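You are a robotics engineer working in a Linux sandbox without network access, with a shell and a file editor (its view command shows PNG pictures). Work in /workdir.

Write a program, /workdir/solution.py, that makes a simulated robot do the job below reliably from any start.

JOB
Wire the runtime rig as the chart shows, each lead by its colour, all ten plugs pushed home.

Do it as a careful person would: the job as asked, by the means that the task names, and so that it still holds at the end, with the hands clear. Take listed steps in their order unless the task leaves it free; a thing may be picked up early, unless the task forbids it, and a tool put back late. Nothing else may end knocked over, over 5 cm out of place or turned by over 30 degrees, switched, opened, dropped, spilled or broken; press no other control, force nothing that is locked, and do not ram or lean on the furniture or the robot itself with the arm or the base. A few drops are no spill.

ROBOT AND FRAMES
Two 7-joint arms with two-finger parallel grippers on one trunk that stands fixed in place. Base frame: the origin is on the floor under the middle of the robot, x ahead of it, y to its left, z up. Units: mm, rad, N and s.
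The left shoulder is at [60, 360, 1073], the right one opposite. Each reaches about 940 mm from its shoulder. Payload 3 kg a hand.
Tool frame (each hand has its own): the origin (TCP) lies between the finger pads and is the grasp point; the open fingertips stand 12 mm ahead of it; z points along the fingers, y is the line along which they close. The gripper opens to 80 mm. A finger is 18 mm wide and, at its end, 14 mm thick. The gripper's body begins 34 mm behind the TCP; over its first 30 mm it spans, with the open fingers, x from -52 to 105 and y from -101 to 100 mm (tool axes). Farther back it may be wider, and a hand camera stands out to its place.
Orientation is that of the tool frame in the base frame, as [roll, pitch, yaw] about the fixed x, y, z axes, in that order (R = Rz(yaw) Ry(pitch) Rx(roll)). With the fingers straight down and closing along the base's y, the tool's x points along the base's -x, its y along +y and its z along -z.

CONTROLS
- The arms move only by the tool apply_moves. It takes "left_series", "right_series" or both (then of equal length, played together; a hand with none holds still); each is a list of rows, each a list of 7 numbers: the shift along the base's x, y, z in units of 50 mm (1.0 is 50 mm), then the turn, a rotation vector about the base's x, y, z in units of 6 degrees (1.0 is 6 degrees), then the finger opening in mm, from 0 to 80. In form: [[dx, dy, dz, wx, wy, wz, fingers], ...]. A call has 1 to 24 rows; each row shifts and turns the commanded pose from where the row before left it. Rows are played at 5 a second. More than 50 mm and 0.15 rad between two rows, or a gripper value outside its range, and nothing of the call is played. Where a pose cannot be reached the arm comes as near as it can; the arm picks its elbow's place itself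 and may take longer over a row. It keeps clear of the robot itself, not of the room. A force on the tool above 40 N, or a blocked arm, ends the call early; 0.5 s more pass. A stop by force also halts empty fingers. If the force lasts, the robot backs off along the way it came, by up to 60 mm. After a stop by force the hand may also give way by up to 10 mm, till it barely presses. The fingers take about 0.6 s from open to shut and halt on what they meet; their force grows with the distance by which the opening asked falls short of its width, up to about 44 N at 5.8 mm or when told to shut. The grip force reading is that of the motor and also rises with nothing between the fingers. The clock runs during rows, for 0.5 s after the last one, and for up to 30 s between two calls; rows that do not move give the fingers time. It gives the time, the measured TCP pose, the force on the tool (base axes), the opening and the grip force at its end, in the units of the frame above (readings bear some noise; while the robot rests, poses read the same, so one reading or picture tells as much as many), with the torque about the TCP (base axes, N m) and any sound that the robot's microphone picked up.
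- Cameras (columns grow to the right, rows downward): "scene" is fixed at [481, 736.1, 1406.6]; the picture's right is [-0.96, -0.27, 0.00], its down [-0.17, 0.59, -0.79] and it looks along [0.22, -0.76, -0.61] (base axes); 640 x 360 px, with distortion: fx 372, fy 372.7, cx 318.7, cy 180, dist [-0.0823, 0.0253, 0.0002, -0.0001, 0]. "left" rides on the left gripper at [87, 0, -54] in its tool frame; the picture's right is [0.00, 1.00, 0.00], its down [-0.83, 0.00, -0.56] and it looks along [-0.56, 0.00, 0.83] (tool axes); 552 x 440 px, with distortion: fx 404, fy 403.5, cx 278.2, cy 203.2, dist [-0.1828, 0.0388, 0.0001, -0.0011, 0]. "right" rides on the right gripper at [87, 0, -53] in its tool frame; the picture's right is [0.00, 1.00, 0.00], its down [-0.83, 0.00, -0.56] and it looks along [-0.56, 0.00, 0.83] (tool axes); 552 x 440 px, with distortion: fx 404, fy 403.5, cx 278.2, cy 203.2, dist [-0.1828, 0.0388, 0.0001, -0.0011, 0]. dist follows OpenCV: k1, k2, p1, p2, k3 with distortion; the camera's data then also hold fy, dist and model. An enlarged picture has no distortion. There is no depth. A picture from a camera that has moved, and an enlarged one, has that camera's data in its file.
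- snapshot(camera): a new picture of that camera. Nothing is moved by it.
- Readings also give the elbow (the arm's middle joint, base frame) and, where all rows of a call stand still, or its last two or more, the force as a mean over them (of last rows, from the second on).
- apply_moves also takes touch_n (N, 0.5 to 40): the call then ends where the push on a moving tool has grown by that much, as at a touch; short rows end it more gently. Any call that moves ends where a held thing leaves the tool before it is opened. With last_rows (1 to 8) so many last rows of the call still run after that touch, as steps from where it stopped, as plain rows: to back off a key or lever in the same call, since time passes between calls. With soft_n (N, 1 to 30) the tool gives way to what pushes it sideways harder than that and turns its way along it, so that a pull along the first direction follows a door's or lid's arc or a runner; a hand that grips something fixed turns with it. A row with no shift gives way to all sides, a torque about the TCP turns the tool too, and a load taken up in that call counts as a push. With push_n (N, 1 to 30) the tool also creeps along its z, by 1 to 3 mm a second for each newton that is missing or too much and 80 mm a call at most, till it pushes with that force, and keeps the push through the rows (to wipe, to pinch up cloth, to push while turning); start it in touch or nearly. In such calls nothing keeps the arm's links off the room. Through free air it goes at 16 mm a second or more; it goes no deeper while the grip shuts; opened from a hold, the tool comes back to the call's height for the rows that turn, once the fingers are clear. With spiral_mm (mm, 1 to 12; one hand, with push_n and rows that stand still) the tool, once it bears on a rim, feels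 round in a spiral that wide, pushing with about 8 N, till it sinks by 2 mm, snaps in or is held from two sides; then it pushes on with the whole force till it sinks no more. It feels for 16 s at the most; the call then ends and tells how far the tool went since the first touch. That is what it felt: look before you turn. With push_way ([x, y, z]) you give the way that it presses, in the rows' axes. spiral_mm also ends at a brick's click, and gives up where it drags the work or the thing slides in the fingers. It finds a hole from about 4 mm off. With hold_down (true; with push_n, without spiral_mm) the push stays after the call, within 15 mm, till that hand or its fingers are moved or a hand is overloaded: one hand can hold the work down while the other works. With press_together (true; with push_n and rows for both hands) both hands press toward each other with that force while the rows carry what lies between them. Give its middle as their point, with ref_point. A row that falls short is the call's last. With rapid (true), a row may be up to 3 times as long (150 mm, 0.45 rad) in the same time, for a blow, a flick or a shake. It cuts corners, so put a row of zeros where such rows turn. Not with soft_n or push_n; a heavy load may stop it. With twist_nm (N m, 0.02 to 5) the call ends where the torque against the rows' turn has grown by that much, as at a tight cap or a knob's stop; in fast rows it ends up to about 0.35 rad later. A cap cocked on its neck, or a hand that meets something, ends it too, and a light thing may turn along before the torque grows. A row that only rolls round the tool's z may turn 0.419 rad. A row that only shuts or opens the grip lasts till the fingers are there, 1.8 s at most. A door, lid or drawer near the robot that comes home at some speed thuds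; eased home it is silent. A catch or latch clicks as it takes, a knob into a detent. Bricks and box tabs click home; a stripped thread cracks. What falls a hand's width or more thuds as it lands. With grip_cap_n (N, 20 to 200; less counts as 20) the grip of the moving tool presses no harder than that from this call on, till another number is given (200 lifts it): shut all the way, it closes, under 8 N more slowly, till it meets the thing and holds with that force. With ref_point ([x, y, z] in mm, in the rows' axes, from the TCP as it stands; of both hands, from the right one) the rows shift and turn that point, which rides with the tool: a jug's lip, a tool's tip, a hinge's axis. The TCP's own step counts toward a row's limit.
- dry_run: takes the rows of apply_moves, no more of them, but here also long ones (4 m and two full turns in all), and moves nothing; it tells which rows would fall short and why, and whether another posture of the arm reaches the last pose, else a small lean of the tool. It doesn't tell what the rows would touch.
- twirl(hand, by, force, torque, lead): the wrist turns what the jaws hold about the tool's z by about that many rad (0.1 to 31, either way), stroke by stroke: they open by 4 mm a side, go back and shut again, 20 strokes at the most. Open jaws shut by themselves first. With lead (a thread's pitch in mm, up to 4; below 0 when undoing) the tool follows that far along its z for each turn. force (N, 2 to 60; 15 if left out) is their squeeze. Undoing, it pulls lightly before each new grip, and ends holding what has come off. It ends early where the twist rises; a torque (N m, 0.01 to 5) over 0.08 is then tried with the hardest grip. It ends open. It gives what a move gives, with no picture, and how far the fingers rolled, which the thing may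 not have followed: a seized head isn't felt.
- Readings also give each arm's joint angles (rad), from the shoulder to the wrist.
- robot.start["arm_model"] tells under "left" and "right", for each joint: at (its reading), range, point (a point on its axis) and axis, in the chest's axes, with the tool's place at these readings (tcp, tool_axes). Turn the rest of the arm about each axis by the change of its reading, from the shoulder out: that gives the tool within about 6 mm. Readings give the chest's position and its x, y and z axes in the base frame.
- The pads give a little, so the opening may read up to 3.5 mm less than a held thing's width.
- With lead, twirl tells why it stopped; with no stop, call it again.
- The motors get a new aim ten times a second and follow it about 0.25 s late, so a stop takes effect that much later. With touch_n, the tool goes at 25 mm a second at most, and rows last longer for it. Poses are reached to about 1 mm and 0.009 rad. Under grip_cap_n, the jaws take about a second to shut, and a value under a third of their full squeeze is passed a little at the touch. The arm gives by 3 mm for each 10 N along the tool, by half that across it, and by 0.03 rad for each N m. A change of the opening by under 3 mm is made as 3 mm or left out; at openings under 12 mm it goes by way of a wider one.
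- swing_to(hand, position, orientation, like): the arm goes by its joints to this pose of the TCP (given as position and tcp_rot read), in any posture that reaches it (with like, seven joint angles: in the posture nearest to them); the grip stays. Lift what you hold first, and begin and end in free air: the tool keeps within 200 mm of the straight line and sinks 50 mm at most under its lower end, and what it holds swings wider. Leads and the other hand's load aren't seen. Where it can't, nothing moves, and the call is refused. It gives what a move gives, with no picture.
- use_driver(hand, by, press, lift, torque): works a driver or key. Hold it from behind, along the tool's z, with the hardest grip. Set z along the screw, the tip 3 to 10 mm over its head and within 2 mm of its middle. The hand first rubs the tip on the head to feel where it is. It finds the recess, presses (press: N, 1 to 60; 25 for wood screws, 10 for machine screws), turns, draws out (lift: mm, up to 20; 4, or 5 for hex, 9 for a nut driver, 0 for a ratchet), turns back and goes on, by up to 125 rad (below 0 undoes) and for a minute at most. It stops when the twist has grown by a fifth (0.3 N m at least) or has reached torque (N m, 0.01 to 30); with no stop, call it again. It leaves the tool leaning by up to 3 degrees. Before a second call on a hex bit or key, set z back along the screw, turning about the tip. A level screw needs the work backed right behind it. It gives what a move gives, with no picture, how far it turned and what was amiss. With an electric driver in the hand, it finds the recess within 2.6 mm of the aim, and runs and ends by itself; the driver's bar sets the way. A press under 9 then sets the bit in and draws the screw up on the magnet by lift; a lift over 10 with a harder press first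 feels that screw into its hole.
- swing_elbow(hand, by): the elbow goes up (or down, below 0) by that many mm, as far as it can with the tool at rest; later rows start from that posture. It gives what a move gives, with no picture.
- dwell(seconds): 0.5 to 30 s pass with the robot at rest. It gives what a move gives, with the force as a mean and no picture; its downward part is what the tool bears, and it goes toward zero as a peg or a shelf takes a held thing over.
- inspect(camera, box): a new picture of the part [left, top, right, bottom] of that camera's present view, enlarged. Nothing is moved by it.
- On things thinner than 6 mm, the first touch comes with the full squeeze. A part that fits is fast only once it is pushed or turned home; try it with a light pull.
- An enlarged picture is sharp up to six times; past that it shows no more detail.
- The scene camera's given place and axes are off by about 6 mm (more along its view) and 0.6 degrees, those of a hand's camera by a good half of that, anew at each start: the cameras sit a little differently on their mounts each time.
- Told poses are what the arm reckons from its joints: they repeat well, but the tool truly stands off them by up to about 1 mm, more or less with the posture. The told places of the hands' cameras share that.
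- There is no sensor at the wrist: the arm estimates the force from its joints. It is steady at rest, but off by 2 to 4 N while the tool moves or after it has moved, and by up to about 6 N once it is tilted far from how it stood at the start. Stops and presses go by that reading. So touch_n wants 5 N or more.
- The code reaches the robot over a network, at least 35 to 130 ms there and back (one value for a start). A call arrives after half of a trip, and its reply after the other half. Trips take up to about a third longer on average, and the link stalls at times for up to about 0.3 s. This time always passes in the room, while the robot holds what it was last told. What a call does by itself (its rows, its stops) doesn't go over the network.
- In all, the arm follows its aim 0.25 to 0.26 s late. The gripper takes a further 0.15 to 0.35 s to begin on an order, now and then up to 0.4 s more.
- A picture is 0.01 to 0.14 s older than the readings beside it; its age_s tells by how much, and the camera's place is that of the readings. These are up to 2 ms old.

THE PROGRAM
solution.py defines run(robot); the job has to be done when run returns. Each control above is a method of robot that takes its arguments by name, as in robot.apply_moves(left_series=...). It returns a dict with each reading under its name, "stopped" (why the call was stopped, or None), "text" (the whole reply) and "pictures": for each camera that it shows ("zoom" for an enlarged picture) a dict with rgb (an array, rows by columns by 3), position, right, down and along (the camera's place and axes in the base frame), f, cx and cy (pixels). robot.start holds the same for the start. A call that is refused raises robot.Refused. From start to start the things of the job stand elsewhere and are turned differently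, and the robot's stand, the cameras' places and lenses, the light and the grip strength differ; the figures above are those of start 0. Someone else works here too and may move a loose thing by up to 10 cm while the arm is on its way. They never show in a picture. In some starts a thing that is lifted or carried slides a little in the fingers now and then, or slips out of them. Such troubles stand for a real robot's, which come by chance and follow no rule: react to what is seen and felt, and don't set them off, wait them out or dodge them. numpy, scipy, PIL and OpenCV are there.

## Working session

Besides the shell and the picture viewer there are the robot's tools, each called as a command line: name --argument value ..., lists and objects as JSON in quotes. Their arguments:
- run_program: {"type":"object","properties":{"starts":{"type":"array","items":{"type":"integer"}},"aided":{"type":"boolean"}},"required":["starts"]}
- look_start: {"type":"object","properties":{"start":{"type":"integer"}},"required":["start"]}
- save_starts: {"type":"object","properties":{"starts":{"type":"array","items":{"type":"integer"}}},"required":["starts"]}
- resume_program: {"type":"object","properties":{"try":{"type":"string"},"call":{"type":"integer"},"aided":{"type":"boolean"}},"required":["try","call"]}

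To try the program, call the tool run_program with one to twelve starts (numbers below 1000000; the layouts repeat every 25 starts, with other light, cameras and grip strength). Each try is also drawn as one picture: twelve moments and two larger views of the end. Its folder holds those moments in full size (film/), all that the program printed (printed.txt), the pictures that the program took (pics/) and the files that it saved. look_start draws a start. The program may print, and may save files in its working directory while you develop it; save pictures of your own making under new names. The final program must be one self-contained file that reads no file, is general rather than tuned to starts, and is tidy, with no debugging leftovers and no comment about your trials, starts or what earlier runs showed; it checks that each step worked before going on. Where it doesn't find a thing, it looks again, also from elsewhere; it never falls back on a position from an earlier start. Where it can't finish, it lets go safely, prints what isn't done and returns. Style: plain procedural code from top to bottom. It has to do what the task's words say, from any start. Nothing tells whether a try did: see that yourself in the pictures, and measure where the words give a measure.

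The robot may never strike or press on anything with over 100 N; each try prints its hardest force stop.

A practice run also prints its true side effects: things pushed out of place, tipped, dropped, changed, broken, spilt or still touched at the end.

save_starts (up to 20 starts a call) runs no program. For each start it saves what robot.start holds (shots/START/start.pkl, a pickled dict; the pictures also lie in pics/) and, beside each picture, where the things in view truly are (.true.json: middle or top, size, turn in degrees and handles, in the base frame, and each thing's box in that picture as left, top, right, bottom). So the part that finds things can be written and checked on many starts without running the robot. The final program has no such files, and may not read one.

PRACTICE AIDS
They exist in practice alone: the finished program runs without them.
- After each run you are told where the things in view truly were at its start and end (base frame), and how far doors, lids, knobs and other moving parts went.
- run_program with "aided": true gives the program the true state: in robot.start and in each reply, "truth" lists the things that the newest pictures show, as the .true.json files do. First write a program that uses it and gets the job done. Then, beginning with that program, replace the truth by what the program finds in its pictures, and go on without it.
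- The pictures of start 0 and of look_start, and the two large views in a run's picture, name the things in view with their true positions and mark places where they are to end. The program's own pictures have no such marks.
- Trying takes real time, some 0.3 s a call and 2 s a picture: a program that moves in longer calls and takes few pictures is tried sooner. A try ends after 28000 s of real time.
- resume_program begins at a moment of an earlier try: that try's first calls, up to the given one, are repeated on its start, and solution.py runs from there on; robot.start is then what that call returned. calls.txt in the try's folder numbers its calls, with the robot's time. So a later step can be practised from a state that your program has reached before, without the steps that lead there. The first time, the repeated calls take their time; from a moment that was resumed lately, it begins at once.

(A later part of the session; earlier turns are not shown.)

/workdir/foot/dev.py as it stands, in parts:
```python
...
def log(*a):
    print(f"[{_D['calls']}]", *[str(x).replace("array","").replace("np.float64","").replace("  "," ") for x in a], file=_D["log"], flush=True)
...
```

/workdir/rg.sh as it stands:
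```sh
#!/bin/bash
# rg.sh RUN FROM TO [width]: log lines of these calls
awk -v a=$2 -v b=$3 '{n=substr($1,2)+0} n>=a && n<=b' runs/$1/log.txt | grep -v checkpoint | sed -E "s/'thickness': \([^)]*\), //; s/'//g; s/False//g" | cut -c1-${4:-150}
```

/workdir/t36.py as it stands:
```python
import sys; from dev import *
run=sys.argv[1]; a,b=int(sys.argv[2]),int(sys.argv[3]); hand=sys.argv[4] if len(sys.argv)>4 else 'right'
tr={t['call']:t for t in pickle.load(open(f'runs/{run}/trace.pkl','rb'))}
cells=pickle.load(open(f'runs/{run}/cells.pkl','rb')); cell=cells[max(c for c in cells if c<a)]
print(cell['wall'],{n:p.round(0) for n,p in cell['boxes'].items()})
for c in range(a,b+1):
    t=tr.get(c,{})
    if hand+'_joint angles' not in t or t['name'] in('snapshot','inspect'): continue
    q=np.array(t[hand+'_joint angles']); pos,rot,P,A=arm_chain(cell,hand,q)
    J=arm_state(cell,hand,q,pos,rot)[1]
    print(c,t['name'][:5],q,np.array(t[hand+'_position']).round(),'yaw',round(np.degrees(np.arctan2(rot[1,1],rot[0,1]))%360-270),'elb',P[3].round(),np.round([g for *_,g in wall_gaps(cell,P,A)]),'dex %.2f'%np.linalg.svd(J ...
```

run_program --starts '[0,3]' --aided true

```text
start 0: the program ran to its end; ended at 3249 s after 2392 calls; force stops 7, the hardest at 44 N; side effects: none; picture: runs/023_start0/film.png
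truly, at the start (base frame, mm): black lead middle [557.0, 136.0, 744.0]; black plug middle [651.0, 181.0, 746.0], turned -81.0 degrees; black plug middle [658.0, 117.0, 746.0], turned -85.0 degrees; red lead middle [594.0, 327.0, 743.0]; red plug middle [697.0, 339.0, 746.0], turned -102.0 degrees; red plug middle [684.0, 274.0, 746.0], turned -102.0 degrees; yellow lead middle [613.0, 72.0, 743.0]; yellow plug middle [711.0, 52.0, 746.0], turned -120.0 degrees; yellow plug middle [678.0, -5.0, 746.0], turned -122.0 degrees; green lead middle [512.0, -197.0, 742.0]; green plug middle [614.0, -189.0, 746.0], turned -105.0 degrees; green plug middle [597.0, -253.0, 746.0], turned -105.0 degrees; white lead middle [591.0, -142.0, 743.0]; white plug middle [672.0, -93.0, 746.0], turned -67.0 degrees; white plug middle [698.0, -154.0, 746.0], turned -67.0 degrees; bench supply middle [850.0, 304.0, 795.0], turned -79.0 degrees
truly, at the end (base frame, mm): black lead middle [618.0, 249.0, 753.0]; black plug middle [749.0, 312.0, 782.0], turned -78.0 degrees; black plug middle [653.0, 161.0, 746.0], turned -106.0 degrees; red lead middle [677.0, 237.0, 768.0]; red plug middle [759.0, 257.0, 782.0], turned -79.0 degrees; red plug middle [778.0, 183.0, 782.0], turned -94.0 degrees; yellow lead middle [674.0, 37.0, 763.0]; yellow plug middle [764.0, 76.0, 782.0], turned -95.0 degrees; yellow plug middle [769.0, -4.0, 781.0], turned -87.0 degrees; green lead middle [689.0, -145.0, 764.0]; green plug middle [774.0, -58.0, 782.0], turned -87.0 degrees; green plug middle [777.0, -231.0, 782.0], turned -90.0 degrees; white lead middle [692.0, -192.0, 764.0]; white plug middle [776.0, -112.0, 782.0], turned -87.0 degrees; white plug middle [777.0, -286.0, 782.0], turned -92.0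 degrees; bench supply middle [850.0, 304.0, 795.0], turned -79.0 degrees
Not done: the black lead is not plugged into IN - on the driver.
Not sure: a plug on the driver did not look fully home.

start 3: the program ran to its end; ended at 2332 s after 1674 calls; force stops 18, the hardest at 46 N; side effects: none; picture: runs/023_start3/film.png
truly, at the start (base frame, mm): black lead middle [475.0, 88.0, 743.0]; black plug middle [578.0, 105.0, 746.0], turned -99.0 degrees; black plug middle [567.0, 40.0, 746.0], turned -99.0 degrees; red lead middle [484.0, 208.0, 743.0]; red plug middle [588.0, 210.0, 746.0], turned -107.0 degrees; red plug middle [568.0, 147.0, 746.0], turned -107.0 degrees; yellow lead middle [456.0, -81.0, 744.0]; yellow plug middle [538.0, -23.0, 746.0], turned -71.0 degrees; yellow plug middle [555.0, -78.0, 747.0], turned -72.0 degrees; green lead middle [456.0, -277.0, 743.0]; green plug middle [558.0, -286.0, 746.0], turned -114.0 degrees; green plug middle [532.0, -346.0, 746.0], turned -113.0 degrees; white lead middle [474.0, -138.0, 744.0]; white plug middle [573.0, -159.0, 746.0], turned -120.0 degrees; white plug middle [545.0, -211.0, 746.0], turned -119.0 degrees; bench supply middle [775.0, 183.0, 795.0], turned -90.0 degrees
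truly, at the end (base frame, mm): black lead middle [591.0, 118.0, 766.0]; black plug middle [677.0, 211.0, 782.0], turned -90.0 degrees; black plug middle [678.0, 28.0, 782.0], turned -90.0 degrees; red lead middle [583.0, 118.0, 763.0]; red plug middle [678.0, 155.0, 782.0], turned -90.0 degrees; red plug middle [679.0, 82.0, 782.0], turned -90.0 degrees; yellow lead middle [572.0, -70.0, 758.0]; yellow plug middle [675.0, -27.0, 781.0], turned -90.0 degrees; yellow plug middle [652.0, -114.0, 777.0], turned -75.0 degrees; green lead middle [587.0, -238.0, 778.0]; green plug middle [667.0, -165.0, 782.0], turned -82.0 degrees; green plug middle [675.0, -307.0, 782.0], turned -123.0 degrees; white lead middle [595.0, -251.0, 775.0]; white plug middle [674.0, -218.0, 782.0], turned -82.0 degrees; white plug middle [656.0, -334.0, 747.0], turned 3.0 degrees; alcohol bottle cap middle [725.0, 565.0, 894.0], turned -80.0 degrees
Not done: the white lead is not plugged into CH 2 on the logger.
Not sure: a plug on the logger did not look fully home.
Not sure: a plug on the sphere did not look fully home.
```

```bash
cd /workdir; for r in 023_start0 023_start3; do grep -E "BIAS|RIM|PLUGGED|PRESS|PULL|NO ENTRY|MISS|!!|travel|LOST" runs/$r/log.txt | sed -E "s/'//g; s/stopped in row//" | cut -c1-60 | awk '/RIM/{printf "@"; next} {printf " %s", $0} /PLUGGED|MISS/{print ""}' | head -22 | cut -c1-260; echo; done
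```

```text
 [118] BIAS [ 0. -0.6 -2.1] [138] PRESS (driver, IN +) [154] PULL red (driver, IN +) [162] PLUGGED red (driver, IN +) 197.0
 [189] BIAS [ 0. -0.2 3. ]@ [216] PLUGGED red (supply, OUT +) 261.6
 [239] MISS
 [262] MISS
 [285] MISS
 [314] MISS
 [345] MISS
 [376] MISS
 [407] MISS
 [431] !! STOP apply_moves  3 (left hand): the force on the t [433] MISS
 [461] MISS
 [484] MISS
 [516] MISS
 [548] MISS
 [576] BIAS [0. 0.8 1.7] [594] PLUGGED black (supply, OUT -) 860.5
 [616] !! STOP swing_to stopped (left hand): the force on the [616] travel blocked left [719.8 134.7 811.1] [714.6 132.5 8 [617] MISS
 [643] BIAS [ 0. -1.2 -1.1] [660] PRESS (driver, IN -) [686] PULL black (driver, IN -) [691] PLUGGED black (driver, IN -) 978.8
 [714] BIAS [ 0. -0.6 2. ] [727] PLUGGED yellow (driver, LED OUT) 1018.0
 [747] BIAS [ 0. -2.2 0.8] [760] PRESS (sphere, LED) [777] PULL yellow (sphere, LED) [781] !! heard: pop [785] PLUGGED yellow (sphere, LED) 1082.3
 [807] BIAS [0. 1.7 2. ] [824] PRESS (sphere, LED) [839] PLUGGED yellow (sphere, LED) 1137.7
 [865] BIAS [ 0. -0.5 -2.3] [889] PRESS (logger, CH 2) [904] !! STOP apply_moves  1 (right hand): the force on the  [906] PULL white (logger, CH 2) [914] PLUGGED white (logger, CH 2) 1222.0
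 [937] BIAS [0. 1.7 0.7] [954] PRESS (sphere, TEMP) [972] PLUGGED white (sphere, TEMP) 1284.0

 [114] BIAS [0. 0.6 2.4] [131] PRESS (driver, IN +) [150] PULL red (driver, IN +) [156] PLUGGED red (driver, IN +) 187.9
 [175] BIAS [ 0. -0.6 -2.1] [195] PLUGGED red (supply, OUT +) 231.3
 [218] BIAS [ 0. -0.2 3. ]@ [244] PRESS (driver, IN -) [265] PLUGGED black (driver, IN -) 306.9
 [286] BIAS [0. 1. 2.8]@ [307] PLUGGED black (supply, OUT -) 350.4
 [331] BIAS [ 0. -0.6 2.2] [346] PRESS (sphere, LED) [365] PULL yellow (sphere, LED) [371] PLUGGED yellow (sphere, LED) 429.1
 [394] MISS
 [417] MISS
 [440] MISS
 [463] MISS
 [526] MISS
 [541] MISS
 [564] MISS
 [587] BIAS [0. 1.7 2. ] [603] PRESS (logger, CH 2) [621] PULL white (logger, CH 2) [627] PLUGGED white (logger, CH 2) 769.4
 [642] MISS
 [664] BIAS [ 0. -0.5 -2.3] [680] !! STOP apply_moves  1 (right hand): the force on the  [682] PRESS (sphere, TEMP) [695] PLUGGED white (sphere, TEMP) 858.4
 [718] BIAS [0. 1.7 0.7] [731] PLUGGED green (sphere, LUX) 906.5
 [755] MISS
 [778] MISS
 [793] MISS
 [808] MISS
 [823] MISS
 [836] !! STOP apply_moves  1 (right hand): the force on the  [849] MISS
```

```bash
cd /workdir; python3 t36.py 023_start0 154 162 left | cut -c1-170; ./rg.sh 023_start0 154 290 200 | grep -v "push\|foreign" | head -50
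```

```text
-511.3248330443926 {'supply': array([768., 288.,   0.]), 'driver': array([792., 121.,  -0.]), 'sphere': array([791., -63.,  -0.]), 'logger': array([ 791., -240.,   -0.])}
154 apply [-0.31  0.95  0.61  1.73 -2.16  0.48 -1.22] [744. 175. 785.] yaw 0 elb [ 356.  406. 1203.] [811. 917. 683. 601.] dex 0.28 [ 1. -0.  0.] 
155 apply [-0.31  0.94  0.61  1.72 -2.14  0.47 -1.25] [748. 175. 792.] yaw 0 elb [ 355.  405. 1205.] [811. 917. 684. 601.] dex 0.28 [ 0. -0.  0.] 
156 apply [-0.3   0.99  0.61  1.64 -2.09  0.46 -1.33] [768. 175. 792.] yaw 0 elb [ 361.  405. 1191.] [811. 916. 685. 600.] dex 0.27 [-1. -1.  1.] 
157 apply [-0.31  0.99  0.61  1.64 -2.09  0.46 -1.33] [768. 175. 792.] yaw 0 elb [ 361.  406. 1191.] [811. 917. 686. 601.] dex 0.27 [-1. -0.  1.] 
158 apply [-0.34  0.87  0.63  1.84 -2.21  0.51 -1.14] [717. 176. 793.] yaw 1 elb [ 345.  409. 1225.] [814. 920. 680. 601.] dex 0.30 [12. -1.  1.] 
159 apply [-0.35  0.9   0.64  1.83 -2.25  0.53 -1.12] [717. 175. 787.] yaw 1 elb [ 347.  411. 1219.] [817. 922. 678. 600.] dex 0.31 [ 3.  1. 28.] 
160 apply [-0.33  0.92  0.63  1.82 -2.25  0.54 -1.1 ] [716. 174. 776.] yaw 1 elb [ 351.  409. 1213.] [815. 920. 676. 598.] dex 0.31 [-1.  0.  6.] stopped in row 4 (left h
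161 apply [-0.34  0.92  0.63  1.82 -2.25  0.53 -1.11] [716. 174. 777.] yaw 1 elb [ 351.  410. 1213.] [815. 921. 678. 600.] dex 0.31 [0. 0. 2.] 
162 apply [-0.36  0.76  0.65  1.94 -2.17  0.51 -1.11] [699. 174. 828.] yaw 1 elb [ 325.  406. 1258.] [811. 919. 677. 599.] dex 0.30 [ 0. -1.  0.] 
[154] PULL red (driver, IN +)
[162] PLUGGED red (driver, IN +) 197.0
[166] seek red 339 [[699.7, 329.2, 44.3, 87.2], [726.1, 153.2, 1.9, 54.9]] true [[699, 330, 746, 45, 0], [730, 175, 782, 5, 1]]
[170] seek red 378 [[699.5, 328.5, 44.3, 91.7]] true [[699, 330, 746, 45, 0], [730, 175, 782, 5, 1]]
[174] BOX SEARCH driver [([752.3, 122.7,  6. ])]
[174] faces {driver: (([737.3, 117.7,  0.2]), (0.4194433794438654))}
[174] seek red 249 [[700.1, 329.3, 44.3, 88.3], [726.3, 164.5, 3.6, 63.5]] true [[699, 330, 746, 45, 0], [730, 175, 782, 5, 1]]
[174] plan red (supply, OUT +) 0.0 [[699.5, 328.5, 44.3, 91.7]] {tilt: 0.77, back: 23.0, skew: 0.0, opening: 24.5, cost: 0.06, roll: 0.0, hand: left}
[174] plan red (driver, IN +) 3.7 [[726.3, 164.5, 3.6, 63.5]] None
[177] close [[699.1, 329.0, 44.7, 93.3]] true [[699, 330, 746, 45, 0], [730, 175, 782, 5, 1]]
[177] replan {tilt: 0.77, back: 23.0, skew: 0.0, opening: 24.5, cost: 0.39, roll: 0.0, hand: left}
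[180] down [-0.1 -0.3 -0.1] [0.9, 0.5, 3.3] 
[182] shut 11.2 [0.8, 0.4, 3.2] 0.0
[189] shoulder [23.2 -0.5 -9.9] true [([24.2, -0.2, -9.8, 0.2, 0. ])]
[189] socket (supply, OUT +) [772.2 260. 782. ] [766.8 287.3 11.1] [] force [0.1, -0.7, 1.2]
[189] BIAS [ 0. -0.2 3. ]
[195] RIM 0 0
[216] left [1.3, -0.5, 0.0]
[216] PLUGGED red (supply, OUT +) 261.6
[220] BOX SEARCH driver [([755.1, 125.8,  4. ])]
[220] faces {driver: (([732.5, 104.4,  0.1]), (0.35301653372801545))}
[220] seek red 165 [[727.9, 177.8, 3.0, 52.3]] true [[758, 257, 782, 11, -1], [734, 178, 782, 4, 1]]
[224] BOX SEARCH driver [([755.1, 125.8,  4. ])]
[224] faces {driver: (([738.6, 119.6,  0.2]), (0.43120664743669973))}
[224] seek red 255 [[730.2, 166.9, 2.6, 59.1]] true [[758, 257, 782, 11, -1], [734, 178, 782, 4, 1]]
[228] BOX SEARCH driver [([755.1, 125.8,  4. ])]
[228] faces {driver: (([848.7, -62.8, -0.4]), (0.38570867504998846))}
[228] seek red 75 [] true [[758, 257, 782, 11, -1], [734, 178, 782, 4, 1]]
[232] seek red 165 [] true [[758, 257, 782, 11, -1], [734, 178, 782, 4, 1]]
[236] BOX SEARCH driver [([755.1, 125.8,  4. ])]
[236] faces {driver: (([822.2, 199.3,  0.1]), (0.3818811527489347))}
[236] seek red 165 [[736.3, 179.3, 3.6, 61.9]] true [[758, 257, 782, 11, -1], [734, 178, 782, 4, 1]]
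[236] plan red (driver, IN +) 0.0 [[736.3, 179.3, 3.6, 61.9]] {tilt: 0.77, back: 26.0, skew: 0.0, opening: 24.5, cost: 1.19, roll: 0.0, hand: left}
[239] close [] true [[758, 257, 782, 11, -1], [734, 178, 782, 4, 1]]
[239] replan None
[239] MISS
[243] BOX SEARCH driver [([755.1, 125.8,  4. ])]
[243] faces {driver: (([733.2, 108.5,  0.2]), (0.35739167754506973))}
[243] seek red 179 [[728.1, 175.9, 2.5, 50.6]] true [[758, 257, 782, 11, -1], [734, 178, 782, 4, 1]]
[247] BOX SEARCH driver []
[247] faces {driver: (([758.8, 225.4,  0.4]), (0.3147871470789993))}
[247] seek red 269 [[730.2, 165.1, 2.5, 52.6]] true [[758, 257, 782, 11, -1], [734, 178, 782, 4, 1]]
[251] BOX SEARCH driver [([755.1, 125.8,  4. ])]
[251] faces {driver: (([852.4, -56.9, -0.5]), (0.3861048380463613))}
[251] seek red 89 [[734.7, 188.2, 4.8, 51.1]] true [[758, 257, 782, 11, -1], [734, 178, 782, 4, 1]]
[255] seek red 179 [] true [[758, 257, 782, 11, -1], [734, 178, 782, 4, 1]]
[259] BOX SEARCH driver [([755.1, 125.8,  4. ])]
[259] faces {driver: (([749.4, 110.1,  0.2]), (0.33940381216010396))}
[259] seek red 179 [[736.4, 176.7, 3.6, 60.2]] true [[758, 257, 782, 11, -1], [734, 178, 782, 4, 1]]
[259] plan red (driver, IN +) 0.0 [[736.4, 176.7, 3.6, 60.2]] {tilt: 0.66, back: 26.0, skew: 0.0, opening: 24.5, cost: 7.19, roll: 0.0, hand: left}
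```

```bash
cd /workdir; cat > t44.py <<'E'
import re,sys,numpy as np
np.set_printoptions(precision=1,suppress=True)
for run in sys.argv[1:]:
    P=[];out=''
    def flush():
        global P,out
        if P:
            out+=' {'+' '.join(f'{p[0]:.0f}:{p[1]:.0f}' for p in P[2::3]+P[-1:])+f' load {P[-1][3]:.0f},{P[-1][4]:.0f} off {P[-1][6]:.1f},{P[-1][7]:.1f}'+(' SNAP' if snap else '')+'}'
        P=[]
    for l in open(f'/workdir/runs/{run}/log.txt'):
        if '  push' in l: P.append([float(x) for x in re.findall(r'-?\d+\.\d*',l.split('push')[1])]); snap='] True' in l; continue
        flush()
        if '] socket (' in l or 'PLUGGED' in l or 'MISS' in l:
            if out: print(out[:420])
            out=l[:l.index(']')+1]+re.search(r", '([^']+)'\)",l)[1] if '] socket (' in l else ''
        elif 'BIAS' in l: out+=l.split('BIAS')[1].strip().replace('0. ','',1)
        elif 'seated' in l and 'PRESS' in out: out+=' seat'+l.split(')')[1].rstrip()
        elif 'PRESS' in l: out+=' PRESS'
        elif 'PULL' in l: out+=' PULL'
        elif 'pop' in l: out+=' pop'
E
python3 t44.py 023_start0 023_start3 | head -50
```

```text
[118]IN +[ -0.6 -2.1] {1:1 6:4 8:18 10:27 14:27 18:20 load 2,4 off 0.2,0.7 SNAP} PRESS seat 0.93 -0.3 -0.3 {0:16 0:28 0:36 load 4,4 off -0.2,0.4} PULL
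[189]OUT +[ -0.2 3. ] {-1:6 -1:12 load 1,1 off -0.8,0.1} {0:4 6:5 9:11 11:23 13:26 14:30 load 1,0 off 2.9,-0.1 SNAP}
[480]IN -
[512]IN -
[544]IN -
[576]OUT -[0.8 1.7] {-0:2 5:6 8:13 12:19 15:23 load -3,0 off 3.5,-1.4 SNAP}
[643]IN -[ -1.2 -1.1] {-0:2 5:7 9:10 15:11 17:11 load 1,3 off -0.9,0.0} PRESS seat 0.95 -3.1 -2.9 {2:11 8:13 14:12 19:13 21:25 21:37 21:37 load 6,4 off 0.7,-0.1} PULL
[714]LED OUT[ -0.6 2. ] {0:4 3:12 8:16 8:16 load 5,2 off 0.5,-0.4 SNAP}
[747]LED[ -2.2 0.8] {0:1 3:9 8:13 8:13 load 0,3 off 1.9,-0.3 SNAP} PRESS seat 0.93 -0.0 -0.1 {-0:14 -0:27 -0:38 -0:38 load -4,-0 off 0.8,-0.5} PULL pop
[807]LED[1.7 2. ] {1:3 3:11 8:12 13:13 15:14 load 0,0 off 3.8,-0.0} PRESS seat 0.91 -4.0 6.0 {0:12 5:15 5:15 load 3,1 off 1.4,0.1 SNAP}
[865]CH 2[ -0.5 -2.3] {1:2 3:12 5:21 6:30 12:28 15:28 18:27 load -0,4 off 0.3,-0.4} PRESS seat 0.86 7.2 0.6 {1:12 1:27 1:33 load 0,3 off 0.5,-0.2} {1:3 load -1,2 off 1.0,0.1} PULL
[937]TEMP[1.7 0.7] {1:3 5:10 8:16 15:14 16:12 load -4,-2 off -0.6,-1.2} PRESS seat 0.93 -5.3 0.9 {0:16 4:20 8:26 8:26 load -5,4 off 0.3,0.4 SNAP}
[995]CH 2[ -1.7 0.8] {-2:8 -2:13 load -1,2 off -0.9,-0.3} {-1:5 5:8 7:20 8:29 12:29 16:29 20:25 load -0,1 off 1.3,-1.3} PRESS seat 0.88 1.6 0.7 {1:14 1:28 1:36 1:36 load 0,5 off 0.6,-0.2} PULL
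[1073]LUX[  0.2 -2.8] {-1:9 -1:9 load -2,1 off 0.5,1.0} {-2:10 -2:10 load -3,0 off 0.3,-0.7} {-2:7 -2:11 load -3,2 off -0.2,-0.4} {0:2 3:8 6:21 9:26 13:27 16:29 19:29 load -2,5 off 5.6,1.1} PRESS seat 0.92 2.9 3.8 {-0:15 1:23 5:21 load 0,1 off 1.0,0.2 SNAP}
[1155]CH 1[1.8 0. ] {0:2 5:5 9:10 14:8 18:9 load 3,-1 off 0.6,0.2} PRESS seat 0.89 -6.0 5.4 {2:9 7:11 14:10 20:10 23:17 27:16 load 2,-1 off -2.1,0.0 SNAP}
 PRESS seat 0.9 3.9 -0.1 {-0:13 3:24 3:36 3:36 load -6,3 off -2.4,-0.6} PULL seat 0.81 -0.3 0.3 seat 0.94 0.1 -0.0 seat 0.86 1.0 -0.2 seat 0.92 4.7 -1.8 seat 0.84 0.9 -1.5 PRESS seat 0.96 4.9 -1.5 {-0:16 0:28 6:34 6:34 load 13,6 off 3.0,-0.5} {5:5 load 1,2 off 3.5,-0.5} PULL seat 0.89 1.8 0.1 seat 0.95 0.9 -0.4
 pop
[1511]IN -
[1714]CH 2[ -1.  2.9] {-2:7 3:9 9:8 15:8 20:9 load 0,-2 off -4.8,-0.6} PRESS seat 0.37 11.3 6.0
[1882]IN +[  2.1 -0.4] {1:1 4:7 11:8 17:10 21:9 load 4,1 off 2.3,-0.2} PRESS seat 0.91 -6.7 4.9 {3:10 8:13 14:12 21:10 26:13 28:22 28:33 28:38 load 6,4 off 1.2,-0.1} PULL
[1958]IN -
[1981]IN -
[2004]IN -
[2042]IN -
[2080]IN -
[2118]IN -
[2193]CH 2[ -1.3 -0.5] {1:1 5:6 9:10 16:10 19:13 load -1,1 off -4.4,-0.3} PRESS seat 0.89 -6.6 -2.7 {0:15 4:25 4:32 load -8,5 off -3.0,0.2} {4:5 load -1,1 off -3.2,0.3} PULL
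[2260]CH 2[ -2.3 -0.9] {0:2 4:6 9:12 13:18 18:19 18:19 load -4,5 off -6.1,-0.4} PRESS seat 0.9 -5.0 -6.0 {0:14 4:25 4:32 load -8,7 off -2.5,0.2} {4:5 load 0,2 off -2.5,0.4} PULL
[2327]CH 2[ -1.2 -2. ] {1:3 5:7 9:10 13:20 17:22 18:28 load -2,4 off -5.1,0.1} PRESS seat 0.91 -3.7 -5.2 {-0:14 0:29 6:26 6:26 load 1,2 off -0.9,0.3 SNAP}
[114]IN +[0.6 2.4] {1:1 5:6 8:12 11:20 15:16 load 3,-2 off -0.1,-1.8 SNAP} PRESS seat 0.92 -0.2 1.2 {0:13 1:26 2:32 3:36 load 4,-2 off -1.2,0.4} PULL
[175]OUT +[ -0.6 -2.1] {-1:6 5:5 7:16 9:26 13:26 14:23 load 3,3 off 1.4,1.7 SNAP}
[218]IN -[ -0.2 3. ] {-2:7 -2:11 load 1,-1 off -1.1,-0.7} {-0:2 4:5 8:9 13:14 21:6 21:6 load -0,1 off -1.3,-0.3} PRESS seat 0.92 -6.2 -2.1 {0:12 7:10 12:10 18:12 18:12 load 2,0 off 0.7,-0.5 SNAP}
[286]OUT -[1. 2.8] {-2:12 -2:12 load 1,1 off -0.3,0.0} {0:1 6:5 8:13 12:15 load 0,-0 off -1.4,-0.5 SNAP}
[331]LED[ -0.6 2.2] {0:4 3:11 4:22 8:22 load -4,-1 off 1.3,-1.3 SNAP} PRESS seat 0.9 0.3 0.8 {0:14 0:24 0:31 2:36 load -3,-3 off 0.8,-0.6} PULL
[390]LED OUT
[413]LED OUT
[436]LED OUT
[459]LED OUT
[522]LED OUT
[560]LED OUT
[587]CH 2[1.7 2. ] {0:3 4:7 7:18 12:18 12:18 load 1,1 off 1.7,-1.2 SNAP} PRESS seat 0.88 -0.4 4.4 {-0:15 -0:26 1:32 2:36 load 3,-2 off 0.7,-1.0} PULL
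[664]TEMP[ -0.5 -2.3] {0:5 4:6 10:13 14:19 17:16 load -6,1 off -0.9,-1.2} {18:1 load 2,-1 off -1.2,-0.8} PRESS seat 0.93 -6.8 -4.4 {0:13 2:14 load -2,2 off 0.8,-0.4 SNAP}
[718]LUX[1.7 0.7] {1:4 6:4 11:9 11:9 load -3,2 off 0.1,-0.7 SNAP}
[774]CH 1
[845]CH 1
 PRESS seat 0.92 2.9 -1.3 {0:13 6:13 11:15 15:20 20:20 21:29 21:32 load 7,6 off 5.5,0.0} {22:2 load -0,5 off 6.3,0.4} PULL seat 0.89 7.5 -1.1 seat 0.85 2.5 -0.7 PRESS seat 0.9 7.0 -1.6 {0:14 4:19 7:26 7:32 load 20,4 off 2.4,0.2} {7:2 load 3,1 off 3.2,0.1} PULL pop seat 0.82 1.1 -0.2 seat 0.94 2.3 -0.2
[990]IN +[  1.6 -0.7] {-0:-0 6:3 9:10 15:12 16:24 21:17 load 3,1 off 3.0,-0.3 SNAP}
[1035]LED OUT[ -1.  2.9] {0:2 3:11 4:22 8:20 load -4,3 off 1.5,-0.6 SNAP}
 PRESS seat 0.91 2.6 0.8 {1:12 3:18 6:26 7:30 7:36 load 11,2 off 2.6,0.3} PULL pop seat 0.91 2.1 -1.0 seat 0.83 1.3 -1.6 seat 0.79 -0.0 -1.4 seat 0.82 1.2 -0.1 seat 0.94 2.4 -0.4
[1247]LED
```

```bash
cd /workdir; python3 t44.py $(ls runs | grep -E "^0(18|20|21)") > tmp/ins.txt; grep -c SNAP tmp/ins.txt; grep PRESS tmp/ins.txt | cut -c1-330; python3 - <<'E'
import re,numpy as np
O=[];
for l in open('/workdir/tmp/ins.txt'):
    if 'PRESS' in l or l.count('{')!=1: continue
    m=re.search(r'(-?\d+):(-?\d+) load (\S+),(\S+) off (\S+),([-\d.]+)',l); O.append([float(x) for x in m.groups()])
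O=np.array(O); np.set_printoptions(precision=1,suppress=True)
print(len(O)); print(np.percentile(O,[0,2,10,50,90,98,100],axis=0))
E
```

```text
323
[285]CH 2 {0:-2 5:4 6:12 9:24 12:23 18:24 20:21 load -2,4 off 0.1,-1.5} PRESS seat 0.88 0.9 1.1 {0:14 1:28 3:33 5:35 load -5,4 off 0.1,0.4 SNAP}
[410]LUX {1:0 5:4 7:18 9:26 14:26 17:25 19:26 load -5,-0 off 0.1,-2.0} PRESS seat 0.92 4.8 0.4 {0:15 0:28 0:36 0:36 load -6,4 off 2.7,-0.2}
[187]OUT - {-1:7 -1:7 load 2,2 off -0.6,-0.3} {5:18 10:23 14:22 19:22 20:24 load 0,-8 off 3.8,-14.5} PRESS seat 0.74 12.0 -6.0 {5:-2 12:2 18:-0 24:2 30:0 31:2 load 4,-1 off -0.4,0.4}
[362]CH 1 {0:1 4:5 7:16 9:24 12:26 18:26 19:26 load -3,5 off 0.4,-1.2} PRESS seat 0.9 4.9 0.5 {1:14 1:27 5:25 5:25 load 1,3 off -0.1,0.8 SNAP}
[493]LUX {-2:9 -2:9 load -3,1 off 0.4,0.2} {12:13 16:16 21:16 load -4,-8 off 1.5,-11.8} PRESS seat 0.63 -2.2 -6.0 {6:1 12:0 18:1 24:0 30:-0 30:-0 load -1,-0 off -0.2,-0.5}
[294]LED OUT {-1:7 1:13 load -3,1 off 0.4,0.7} {10:18 12:26 12:26 load -5,2 off -4.5,3.4} PRESS seat 0.84 0.3 -3.8 {1:11 2:22 3:27 4:34 5:37 load 1,-6 off 0.1,-0.7}
[236]LED {-0:3 4:12 7:14 13:15 15:12 load 4,-0 off 4.0,1.1} PRESS seat 0.89 -7.4 5.1 {-0:13 4:14 4:14 load 4,-2 off 1.5,0.2 SNAP}
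316
[[ 6.   6.  -6.  -3.  -2.4 -1.9]
 [ 7.   7.3 -5.  -1.  -1.2 -1.3]
 [ 8.   9.  -4.  -0.  -0.6 -0.8]
 [12.  14.   0.   1.  -0.  -0.1]
 [15.  19.   3.5  3.   0.7  0.4]
 [16.7 23.   5.   4.   1.5  0.7]
 [20.  25.   6.   7.   4.1  1. ]]
```

```bash
cd /workdir && wc -l src/* && cat build.sh && cat foot/dev.py && cat src/0_head*
```

```text
   83 src/0_head.py
  105 src/a_kin.py
  179 src/b_arm.py
   63 src/b_cam.py
  172 src/c_box.py
  164 src/d_plug.py
  145 src/e_survey.py
  452 src/f_grip.py
  178 src/g_insert.py
  165 src/h_main.py
 1706 total
#!/bin/bash
# build.sh [footer]: concatenate src/*.py (+ a development footer) into solution.py; without a footer, the final build
cd /workdir
if [ -n "$1" ]; then cat src/*.py "$@" > solution.py
else cat src/*.py | grep -v '#D$' | sed 's/if not cell\["boxes"\] and not survey/if not survey/; s/ as refusal:/:/' | sed -e :a -e '/^\n*$/{$d;N;ba' -e '}' > solution.py; fi
python3 -m py_compile solution.py; wc -l solution.py


# ---- development aids
import pickle as _pk, copy as _cp, os as _os
np.set_printoptions(precision=1, suppress=True, linewidth=250)
_D = dict(truth=[], kept=[], log=open("log.txt", "w"), calls=0, cells={}, trace=[])
def log(*a):
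    print(f"[{_D['calls']}]", *[str(x).replace("array","").replace("np.float64","").replace("  "," ") for x in a], file=_D["log"], flush=True)
def show(x):
    if isinstance(x, list): return [np.r_[p["pose"] * [1, 1, 57.3], 100 * p["likeness"]].round(1).tolist() for p in x]
    return x and {k: v if isinstance(v, (str, tuple)) and k != "aim" else v[0].round().tolist() if k == "aim" else v[:2].round().tolist() if k == "pull" else round(float(v), 2) for k, v in x.items() if k not in ("pose", "thickness", "spots")}
def _slim(cell): return _cp.deepcopy({k: [{a: b for a, b in m.items() if a != "spots"} for m in v] if k == "misses" else v for k, v in cell.items() if k not in ("robot", "now")})
def keep(tag, **k):
    if k.get("view") is None: return
    if "cell" in k: k["cell"] = _slim(k["cell"])
    if "grip" in k: k["grip"] = {a: b for a, b in k["grip"].items() if a != "spots"}
    enc = lambda v: dict(v, rgb=cv2.imencode(".jpg", v["rgb"], [cv2.IMWRITE_JPEG_QUALITY, 97, cv2.IMWRITE_JPEG_SAMPLING_FACTOR, cv2.IMWRITE_JPEG_SAMPLING_FACTOR_444])[1])
    k["more"], k["view"] = [enc(v) for v in k.get("more", [])], enc(k["view"])
    _D["kept"].append(dict(k, tag=tag, truth=_D["truth"], call=_D["calls"]))
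def checkpoint(cell): _D["cells"][_D["calls"]] = _slim(cell); log("-- checkpoint")
def restore(cell):
    if RESUME is None: return cell
    cells = _pk.load(open(f"/workdir/runs/{RESUME[0]}/cells.pkl", "rb")); _D["calls"] = RESUME[1]
    old = cells[RESUME[1]]
    return dict(cell, **dict(old, misses=[m for m in old["misses"] if isinstance(m, dict)]))
def true_plugs(colour, raw=False):
    T = [t for t in _D["truth"] if t["name"] == colour + " plug"]
    if raw:
        return [np.r_[t["centre"], (t["yaw"] + 270) % 360 - 180, t["tilt"]] for t in T]
    return [np.r_[np.array(t["centre"]) + heading(np.radians(t["yaw"] + 90)) * (6 - PLUGS[colour][2] / 2), (t["yaw"] + 270) % 360 - 180, t["tilt"] - 90].round().astype(int).tolist() for t in T]
def true_box(name):
    return [np.r_[(np.array(t["centre"]) - heading(np.radians(t["yaw"] + 90)) * t["size"][1] / 2)[:2], t["yaw"] + 90] for t in _D["truth"]
            if t["name"] == dict(supply="bench supply", driver="driver box", sphere="light sphere", logger="runtime logger")[name]]
class _Spy:
    def __init__(s, r): s._r = r; s.start = r.start; s.Refused = r.Refused
    def __getattr__(s, n):
        def f(**k):
            r = getattr(s._r, n)(**k)
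            _D["calls"] += 1
            _D["trace"].append(dict(call=_D["calls"], name=n, stopped=r.get("stopped"), **{k: r.get(k) for k in r if k.startswith(("left_", "right_")) or k == "time"}))
            if r.get("pictures"): _D["truth"] = r.get("truth") or []
            if r.get("stopped") and "touch_n" not in k and "spiral_mm" not in k: log("!! STOP", n, r["stopped"][:120])
            for l in r["text"].split("\n"):
                if l.startswith("heard") and l != "heard: snap": log("!!", l)
            return r
        return f
_run = run
def run(robot):
    try:
        _run(_Spy(robot))
    finally:
        _pk.dump(_D["kept"], open("kept.pkl", "wb")); _pk.dump(_D["cells"], open("cells.pkl", "wb")); _pk.dump(_D["trace"], open("trace.pkl", "wb"))
RESUME = None
"""Wire the runtime rig as its chart shows: five leads, ten plugs, each pushed home."""
import cv2
import numpy as np
from scipy.optimize import least_squares, minimize
from scipy.spatial.transform import Rotation

# Lengths are in mm, angles in rad, forces in N.
UP = np.array([0.0, 0.0, 1.0])
TABLE_Z = 740.0
SOCKET_Z = TABLE_Z + 42.0
LABEL_HEIGHT = 55.5
BENCH_DEPTH = 265.0
CAMERA_MOUNT = np.array([87.0, 0.0, -54.0])

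# The chart: each lead's two sockets, the left one first.
WIRING = {
    "red": (("supply", "OUT +"), ("driver", "IN +")),
    "black": (("supply", "OUT -"), ("driver", "IN -")),
    "yellow": (("driver", "LED OUT"), ("sphere", "LED")),
    "green": (("sphere", "LUX"), ("logger", "CH 1")),
    "white": (("sphere", "TEMP"), ("logger", "CH 2")),
}

# Instruments: size (width, depth, height), colours, the title's width, and for each socket
# its place to the right of the face's middle, its kind and its label's width.
BOXES = {
    "supply": dict(size=(125, 170, 110), paint=(100, 103, 110), ink=(190, 190, 185), title=86, display=True,
                   sockets={"OUT -": (-28, "black", 37), "OUT +": (28, "red", 40)}),
    "driver": dict(size=(165, 120, 95), paint=(50, 50, 51), ink=(190, 190, 185), title=95, display=False,
                   sockets={"IN +": (-54, "red", 26), "IN -": (0, "black", 22), "LED OUT": (54, "barrel", 42)}),
    "sphere": dict(size=(165, 160, 95), paint=(180, 180, 175), ink=(15, 15, 15), title=113, display=False,
                   sockets={"LED": (-54, "barrel", 28), "LUX": (0, "jack", 28), "TEMP": (54, "jack", 39)}),
    "logger": dict(size=(125, 120, 110), paint=(30, 62, 125), ink=(190, 190, 185), title=66, display=True,
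                   sockets={"CH 1": (-28, "jack", 31), "CH 2": (28, "jack", 31)}),
}
# Sockets as rings from the outside in: (radius, colour).
SOCKET_RINGS = {
    "red": ((9.5, (150, 50, 45)), (3.15, (130, 130, 130)), (2.55, (45, 45, 45))),
    "black": ((9.5, (45, 45, 45)), (3.15, (130, 130, 130)), (2.55, (45, 45, 45))),
    "barrel": ((9.5, (140, 140, 140)), (3.4, (45, 45, 45))),
    "jack": ((9.5, (140, 140, 140)), (2.4, (45, 45, 45))),
}

# Plugs: a round body with a tapered boot behind it; (body radius, pin radius, pin length).
BODY = 30.0
BOOT = 12.0
PLUGS = {"red": (6.0, 2.0, 14.0), "black": (6.0, 2.0, 14.0), "yellow": (6.0, 2.75, 8.0),
         "green": (5.5, 1.75, 12.0), "white": (5.5, 1.75, 12.0)}
# Colours as the logarithm of their ratio to the bench top's colour.
TINTS = {"red": (0.15, -0.8, -0.9), "black": (-0.92, -0.92, -0.92), "yellow": (0.32, 0.13, -0.98),
         "green": (-0.85, -0.1, -0.6), "white": (0.28, 0.28, 0.27),
         "bench": (0.0, 0.0, 0.0), "shadow": (-0.35, -0.35, -0.35)}

HANDS = {"left": ("supply", "driver"), "right": ("sphere", "logger")}
PLUG_LIKENESS = 0.52
CLEAR_LIKENESS = 0.63
FACE_LIKENESS = 0.75
LETTERING_LIKENESS = 0.68
SOCKET_LIKENESS = 0.65
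SEATED_LIKENESS = 0.6
OPENING = 26.0
HOVER = 55.0
CARRY_Z = 815.0
STAND_OFF = 40.0
# Where to feel for a socket's hole, one after the other: (to the left, up).
PROBES = ((0, 0), (0, -1.8), (1.6, 0), (-1.6, 0), (0, 1.8), (0, 0), (1.6, -2), (-1.6, -2), (0, -3.6), (1.6, 2), (-1.6, 2),
          (0, 3.6), (0, -5.4), (3.2, 0), (-3.2, 0))
CABLE_REACH = 275.0
SHIFT_COST = 10.0
OVERHANG_COST = 40.0
LANE = (115.0, 32.0)
BOX_SLIDE = 42.0
TILT = np.radians(44)
LOW_POSTURE = np.array([-0.4, 0.9, 0.8, 2.05, -1.9, 0.65, -1.35])
HIGH_POSTURE = np.array([-0.2, -0.1, 0.5, 2.55, -1.5, 0.4, -1.4])
DOME_RADIUS = 60.0
ELBOW_LENGTH = 120.0
ELBOW_RADIUS = 53.0
WRIST_RADIUS = 85.0
LEAST_DEXTERITY = 0.12
WALL_FROM_RIG = 542.0
```

```bash
cd /workdir && cat src/g_insert*
```

```text
# ---------------------------------------------------------------- plugging in

def edge(profile, places, low, high):
    """Where between low and high a line of colours changes most."""
    smooth = cv2.GaussianBlur(profile[None], (0, 0), 1.0)[0]
    change = np.linalg.norm(np.gradient(smooth, axis=0), axis=1) * ((places > low) & (places < high))
    return np.interp(peak(change[None])[1], np.arange(len(places)), places)


def measure_shoulder(cell, view, colour, grip):
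    """Where the held plug's shoulder lies from the TCP: ahead, to the left, up."""
    radius, pin_radius, _ = PLUGS[colour]
    pos, rot = view["tool"]
    frame = rot @ grip_axes(0, grip["tilt"]).T
    base = pos + frame[:, 2] * expected_shoulder(colour, grip)[2]
    zoom = look(cell, grip["hand"], (view, corners(base, frame, (8, 42), (-16, 16), (0,))))
    along, across = np.arange(10, 38, 0.05), np.arange(-10, 10, 0.05)
    patch = sample(zoom, plane_grid(base, frame[:, 1], frame[:, 0], across, along))[0]
    strips = (abs(across) > pin_radius + 0.9) & (abs(across) < radius - 0.9)
    ahead = edge(patch[:, strips].mean(axis=1), along, 12, 36)
    profile = patch[(along > max(ahead - 6, 16.5)) & (along < max(ahead - 0.8, 17))].mean(axis=0)
    right, left = edge(profile, across, -radius - 2, -radius + 1.5), edge(profile, across, radius - 1.5, radius + 2)
    apparent = base + frame[:, 0] * ahead + frame[:, 1] * (left + right) / 2
    log("shoulder", (apparent - pos) @ frame, "true", [np.r_[(np.r_[p[:3]] + heading(np.radians(p[3])) * (21 - PLUGS[colour][2] / 2) - pos) @ frame, p[3] - np.degrees(np.arctan2(frame[1, 0], frame[0, 0])), p[4] - 90] for p in true_plugs(colour, True) if np.linalg.norm(p[:3] - pos) < 35])  #D
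    keep("hand", view=zoom, colour=colour, grip=grip)  #D
    return (apparent - pos) @ frame


def push_home(cell, hand, mouth, way, deepest, entered):
    """Push in short steps until the plug snaps in or stops; gives whether it snapped, and the depth past the mouth.

    A plug jams when it is pushed askew. So the hand gives way to side loads on a plug that it brings to the socket,
    and holds its line behind one that has entered already.
    """
    idle, start = np.array(cell["now"][hand + "_force"]), tool_pose(cell, hand)[0]
    steer, force, depth = np.zeros(3), 0.0, -np.inf
    for _ in range(45):
        pos, rot = cell["aim"][hand]
        glide(cell, hand, pos + way * (2.0 if force < 22 else 1.4) + steer, rot, 0)
        at, load = tool_pose(cell, hand)[0], cell["now"][hand + "_force"] - idle
        gain, depth, force = (at - mouth) @ way - depth, (at - mouth) @ way, -load @ way
        aside, drift = load + force * way, at - start - (at - start) @ way * way
        steer = -0.6 * drift if entered else 0.15 * (aside - aside.clip(-4, 4))
        log(f"   push {depth:.1f} F {force:.1f}", load, tool_pose(cell, hand)[0] - mouth, "snap" in cell["now"]["text"], bool(cell["now"]["stopped"]))  #D
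        on_rim = not entered and depth < 0.8 and force > (8.5 if gain < 0.3 else 17)
        if "snap" in cell["now"]["text"] or on_rim or cell["now"]["stopped"] or force > 35 or depth > deepest:
            break
    return "snap" in cell["now"]["text"], depth


def rear_end(cell, view, socket):
    """The middle of the rear end of a plug's body at its socket, or None if the picture shows no plug there."""
    colour, yaw, step = cell["plugged"][socket], cell["boxes"][socket[0]][2], 0.25
    point, frame = socket_place(cell, socket), turn(UP, yaw)
    along, across = np.arange(-60, -2, step), np.arange(-15, 15, step)
    patch = sample(view, plane_grid(point, frame[:, 0], frame[:, 1], along, across))[0]
    inside = plug_outline(colour, *np.meshgrid(np.arange(-26, -5, step), np.arange(-9, 9, step)))
    template = np.exp(np.clip(inside + 0.5, 0, 1)[..., None] * TINTS[colour]).astype(np.float32)
    row, column, score = peak(likeness(patch, template))
    aside, rough = row * step - 6, along[int(column)] + 11
    flanks = abs(abs(across - aside) - PLUGS[colour][0] + 1.1) < 0.6
    ahead = edge(patch[flanks].mean(axis=0), along, rough - 4, rough + 9)
    log("seated", socket, round(score, 2), round(-BODY - ahead, 1), round(aside, 1))  #D
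    return point + frame @ (ahead, aside, 0) if score > SEATED_LIKENESS else None


def pull_out(cell, socket, hand, rear):
    """Take a plug that is wedged in its socket by its body, draw it out and lay it on the bench."""
    colour, yaw = cell["plugged"].pop(socket), cell["boxes"][socket[0]][2]
    log("PULL", colour, socket)  #D
    grip = dict(hand=hand, tilt=TILT, back=23, skew=0.0, roll=best_roll(cell, colour, socket, TILT, 23)[1], thickness=(7, 14))
    pos, rot = home_pose(rear + heading(yaw) * BODY, yaw, grip, expected_shoulder(colour, grip))
    out = pos - heading(yaw) * (PLUGS[colour][2] + STAND_OFF)
    glide(cell, hand, pos - heading(yaw) * 20, rot, OPENING, rest=2)
    glide(cell, hand, pos, rot, OPENING, stride=5, touch_n=12)
    set_fingers(cell, hand, 0)
    if holds(cell, grip) and glide(cell, hand, out, rot, 0, stride=4, touch_n=30) and holds(cell, grip):
        cell["stuck"].discard(socket)
        lay_down(cell, grip)
    else:
        cell["plugged"][socket] = colour
        let_go(cell, hand)


def press_home(cell, socket, hand):
    """Take a plug that sticks in its socket by the boot and push its body home from behind, or else pull it out."""
    yaw, point = cell["boxes"][socket[0]][2], socket_place(cell, socket)
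    way, rot = heading(yaw), grip_axes(yaw)
    log("PRESS", socket)  #D
    set_fingers(cell, hand, 50)
    if not make_room(cell, hand) or not travel(cell, hand, point - way * 50 + UP * 50, rot):
        return
    view = look(cell, hand)
    keep("press", view=view, cell=cell, socket=socket)  #D
    rear = rear_end(cell, view, socket)
    if rear is None:
        return
    pos = rear - way * 18 + UP * 2.4
    glide(cell, hand, pos + UP * 40, rot, 20, rest=3)
    if glide(cell, hand, pos, rot, 20, stride=5, touch_n=12):
        set_fingers(cell, hand, 0)
        log("boot", cell["now"][hand + "_gripper_width"], cell["now"][hand + "_force"])  #D
        if push_home(cell, hand, pos, way, 30, entered=True)[0]:
            cell["stuck"].discard(socket)
        else:
            glide(cell, hand, tool_pose(cell, hand)[0], rot, 0)
    set_fingers(cell, hand, 20)
    if socket in cell["stuck"]:
        pull_out(cell, socket, hand, rear)
    else:
        let_go(cell, hand)


def insert(cell, colour, socket, grip):
    """Carry the held plug to its socket and push it in; gives "home", "stuck" (part way), "snagged" or None."""
    hand, pin = grip["hand"], PLUGS[colour][2]
    name, label = socket
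    yaw = cell["boxes"][name][2]
    home, rot = home_pose(socket_place(cell, socket), yaw, grip, expected_shoulder(colour, grip))
    before = home - heading(yaw) * (pin + STAND_OFF)
    if not travel(cell, hand, np.r_[before[:2], CARRY_Z], rot, held_points(grip)):
        return None
    if not glide(cell, hand, before, rot, 0, stride=15) or not holds(cell, grip):
        log("LOST", cell["now"][hand + "_gripper_width"], cell["now"]["stopped"])  #D
        return None
    view = look(cell, hand)
    keep("socket", view=view, socket=socket, cell=cell, grip=grip, colour=colour)  #D
    if snagged(view, colour, grip):
        log("SNAGGED")  #D
        return "snagged"
    shoulder = measure_shoulder(cell, view, colour, grip)
    point = follow_box(cell, view, name).get(label)
    log("socket", socket, point, cell["boxes"][name] * [1, 1, 57.3], true_box(name), "force", cell["now"][hand + "_force"])  #D
    if point is None or shoulder[0] < 17.5:
        return None
    yaw = cell["boxes"][name][2]
    way, (home, rot) = heading(yaw), home_pose(point, yaw, grip, shoulder)
    for aside, rise in PROBES:
        mouth = home + turn(UP, yaw) @ (-pin, aside, rise)
        mouth = mouth + _D.get("bias", lambda: 0)()  #D
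        glide(cell, hand, mouth - way * 5, rot, 0, stride=12)
        glide(cell, hand, 2 * (mouth - way * 5) - tool_pose(cell, hand)[0], rot, 0)
        snapped, depth = push_home(cell, hand, mouth, way, pin + min(shoulder[0] - 17, 6), entered=False)
        if snapped or depth > 3:
            return "home" if snapped else "stuck"
        log("RIM", aside, rise)  #D
        glide(cell, hand, mouth + way * (min(depth, 0) - 4), rot, 0)
    log("NO ENTRY")  #D
    glide(cell, hand, before, rot, 0, stride=8)
    return None


def review(cell, name):
    """Look at an instrument's plugs and see to those that are not home; tells whether all of them were."""
    pose = cell["boxes"][name]
    y, way = pose[1], heading(pose[2])
    view = overview(cell, nearer_hand(y), y, nearer=100)
    if view is None:
        return False
    keep("final", view=view, cell=cell, name=name)  #D
    follow_lettering(cell, view, name)
    rears = {socket: rear_end(cell, view, socket) for socket in cell["plugged"] if socket[0] == name}
    missing = [socket for socket, rear in rears.items() if rear is None]
    loose = [socket for socket, rear in rears.items()
             if rear is not None and (socket in cell["stuck"] or (socket_place(cell, socket) - rear) @ way > BODY + 3)]
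    view = overview(cell, nearer_hand(y), y) if missing else None
    if view is not None:
        log("MISSING", missing)  #D
        follow_lettering(cell, view, name)
        for socket in missing:
            if find_socket(view, cell["boxes"][name], *socket, 9) is not None:
                del cell["plugged"][socket]
                cell["stuck"].discard(socket)
    for socket in loose:
        press_home(cell, socket, nearer_hand(socket_place(cell, socket)[1]))
    return not missing and not loose
```

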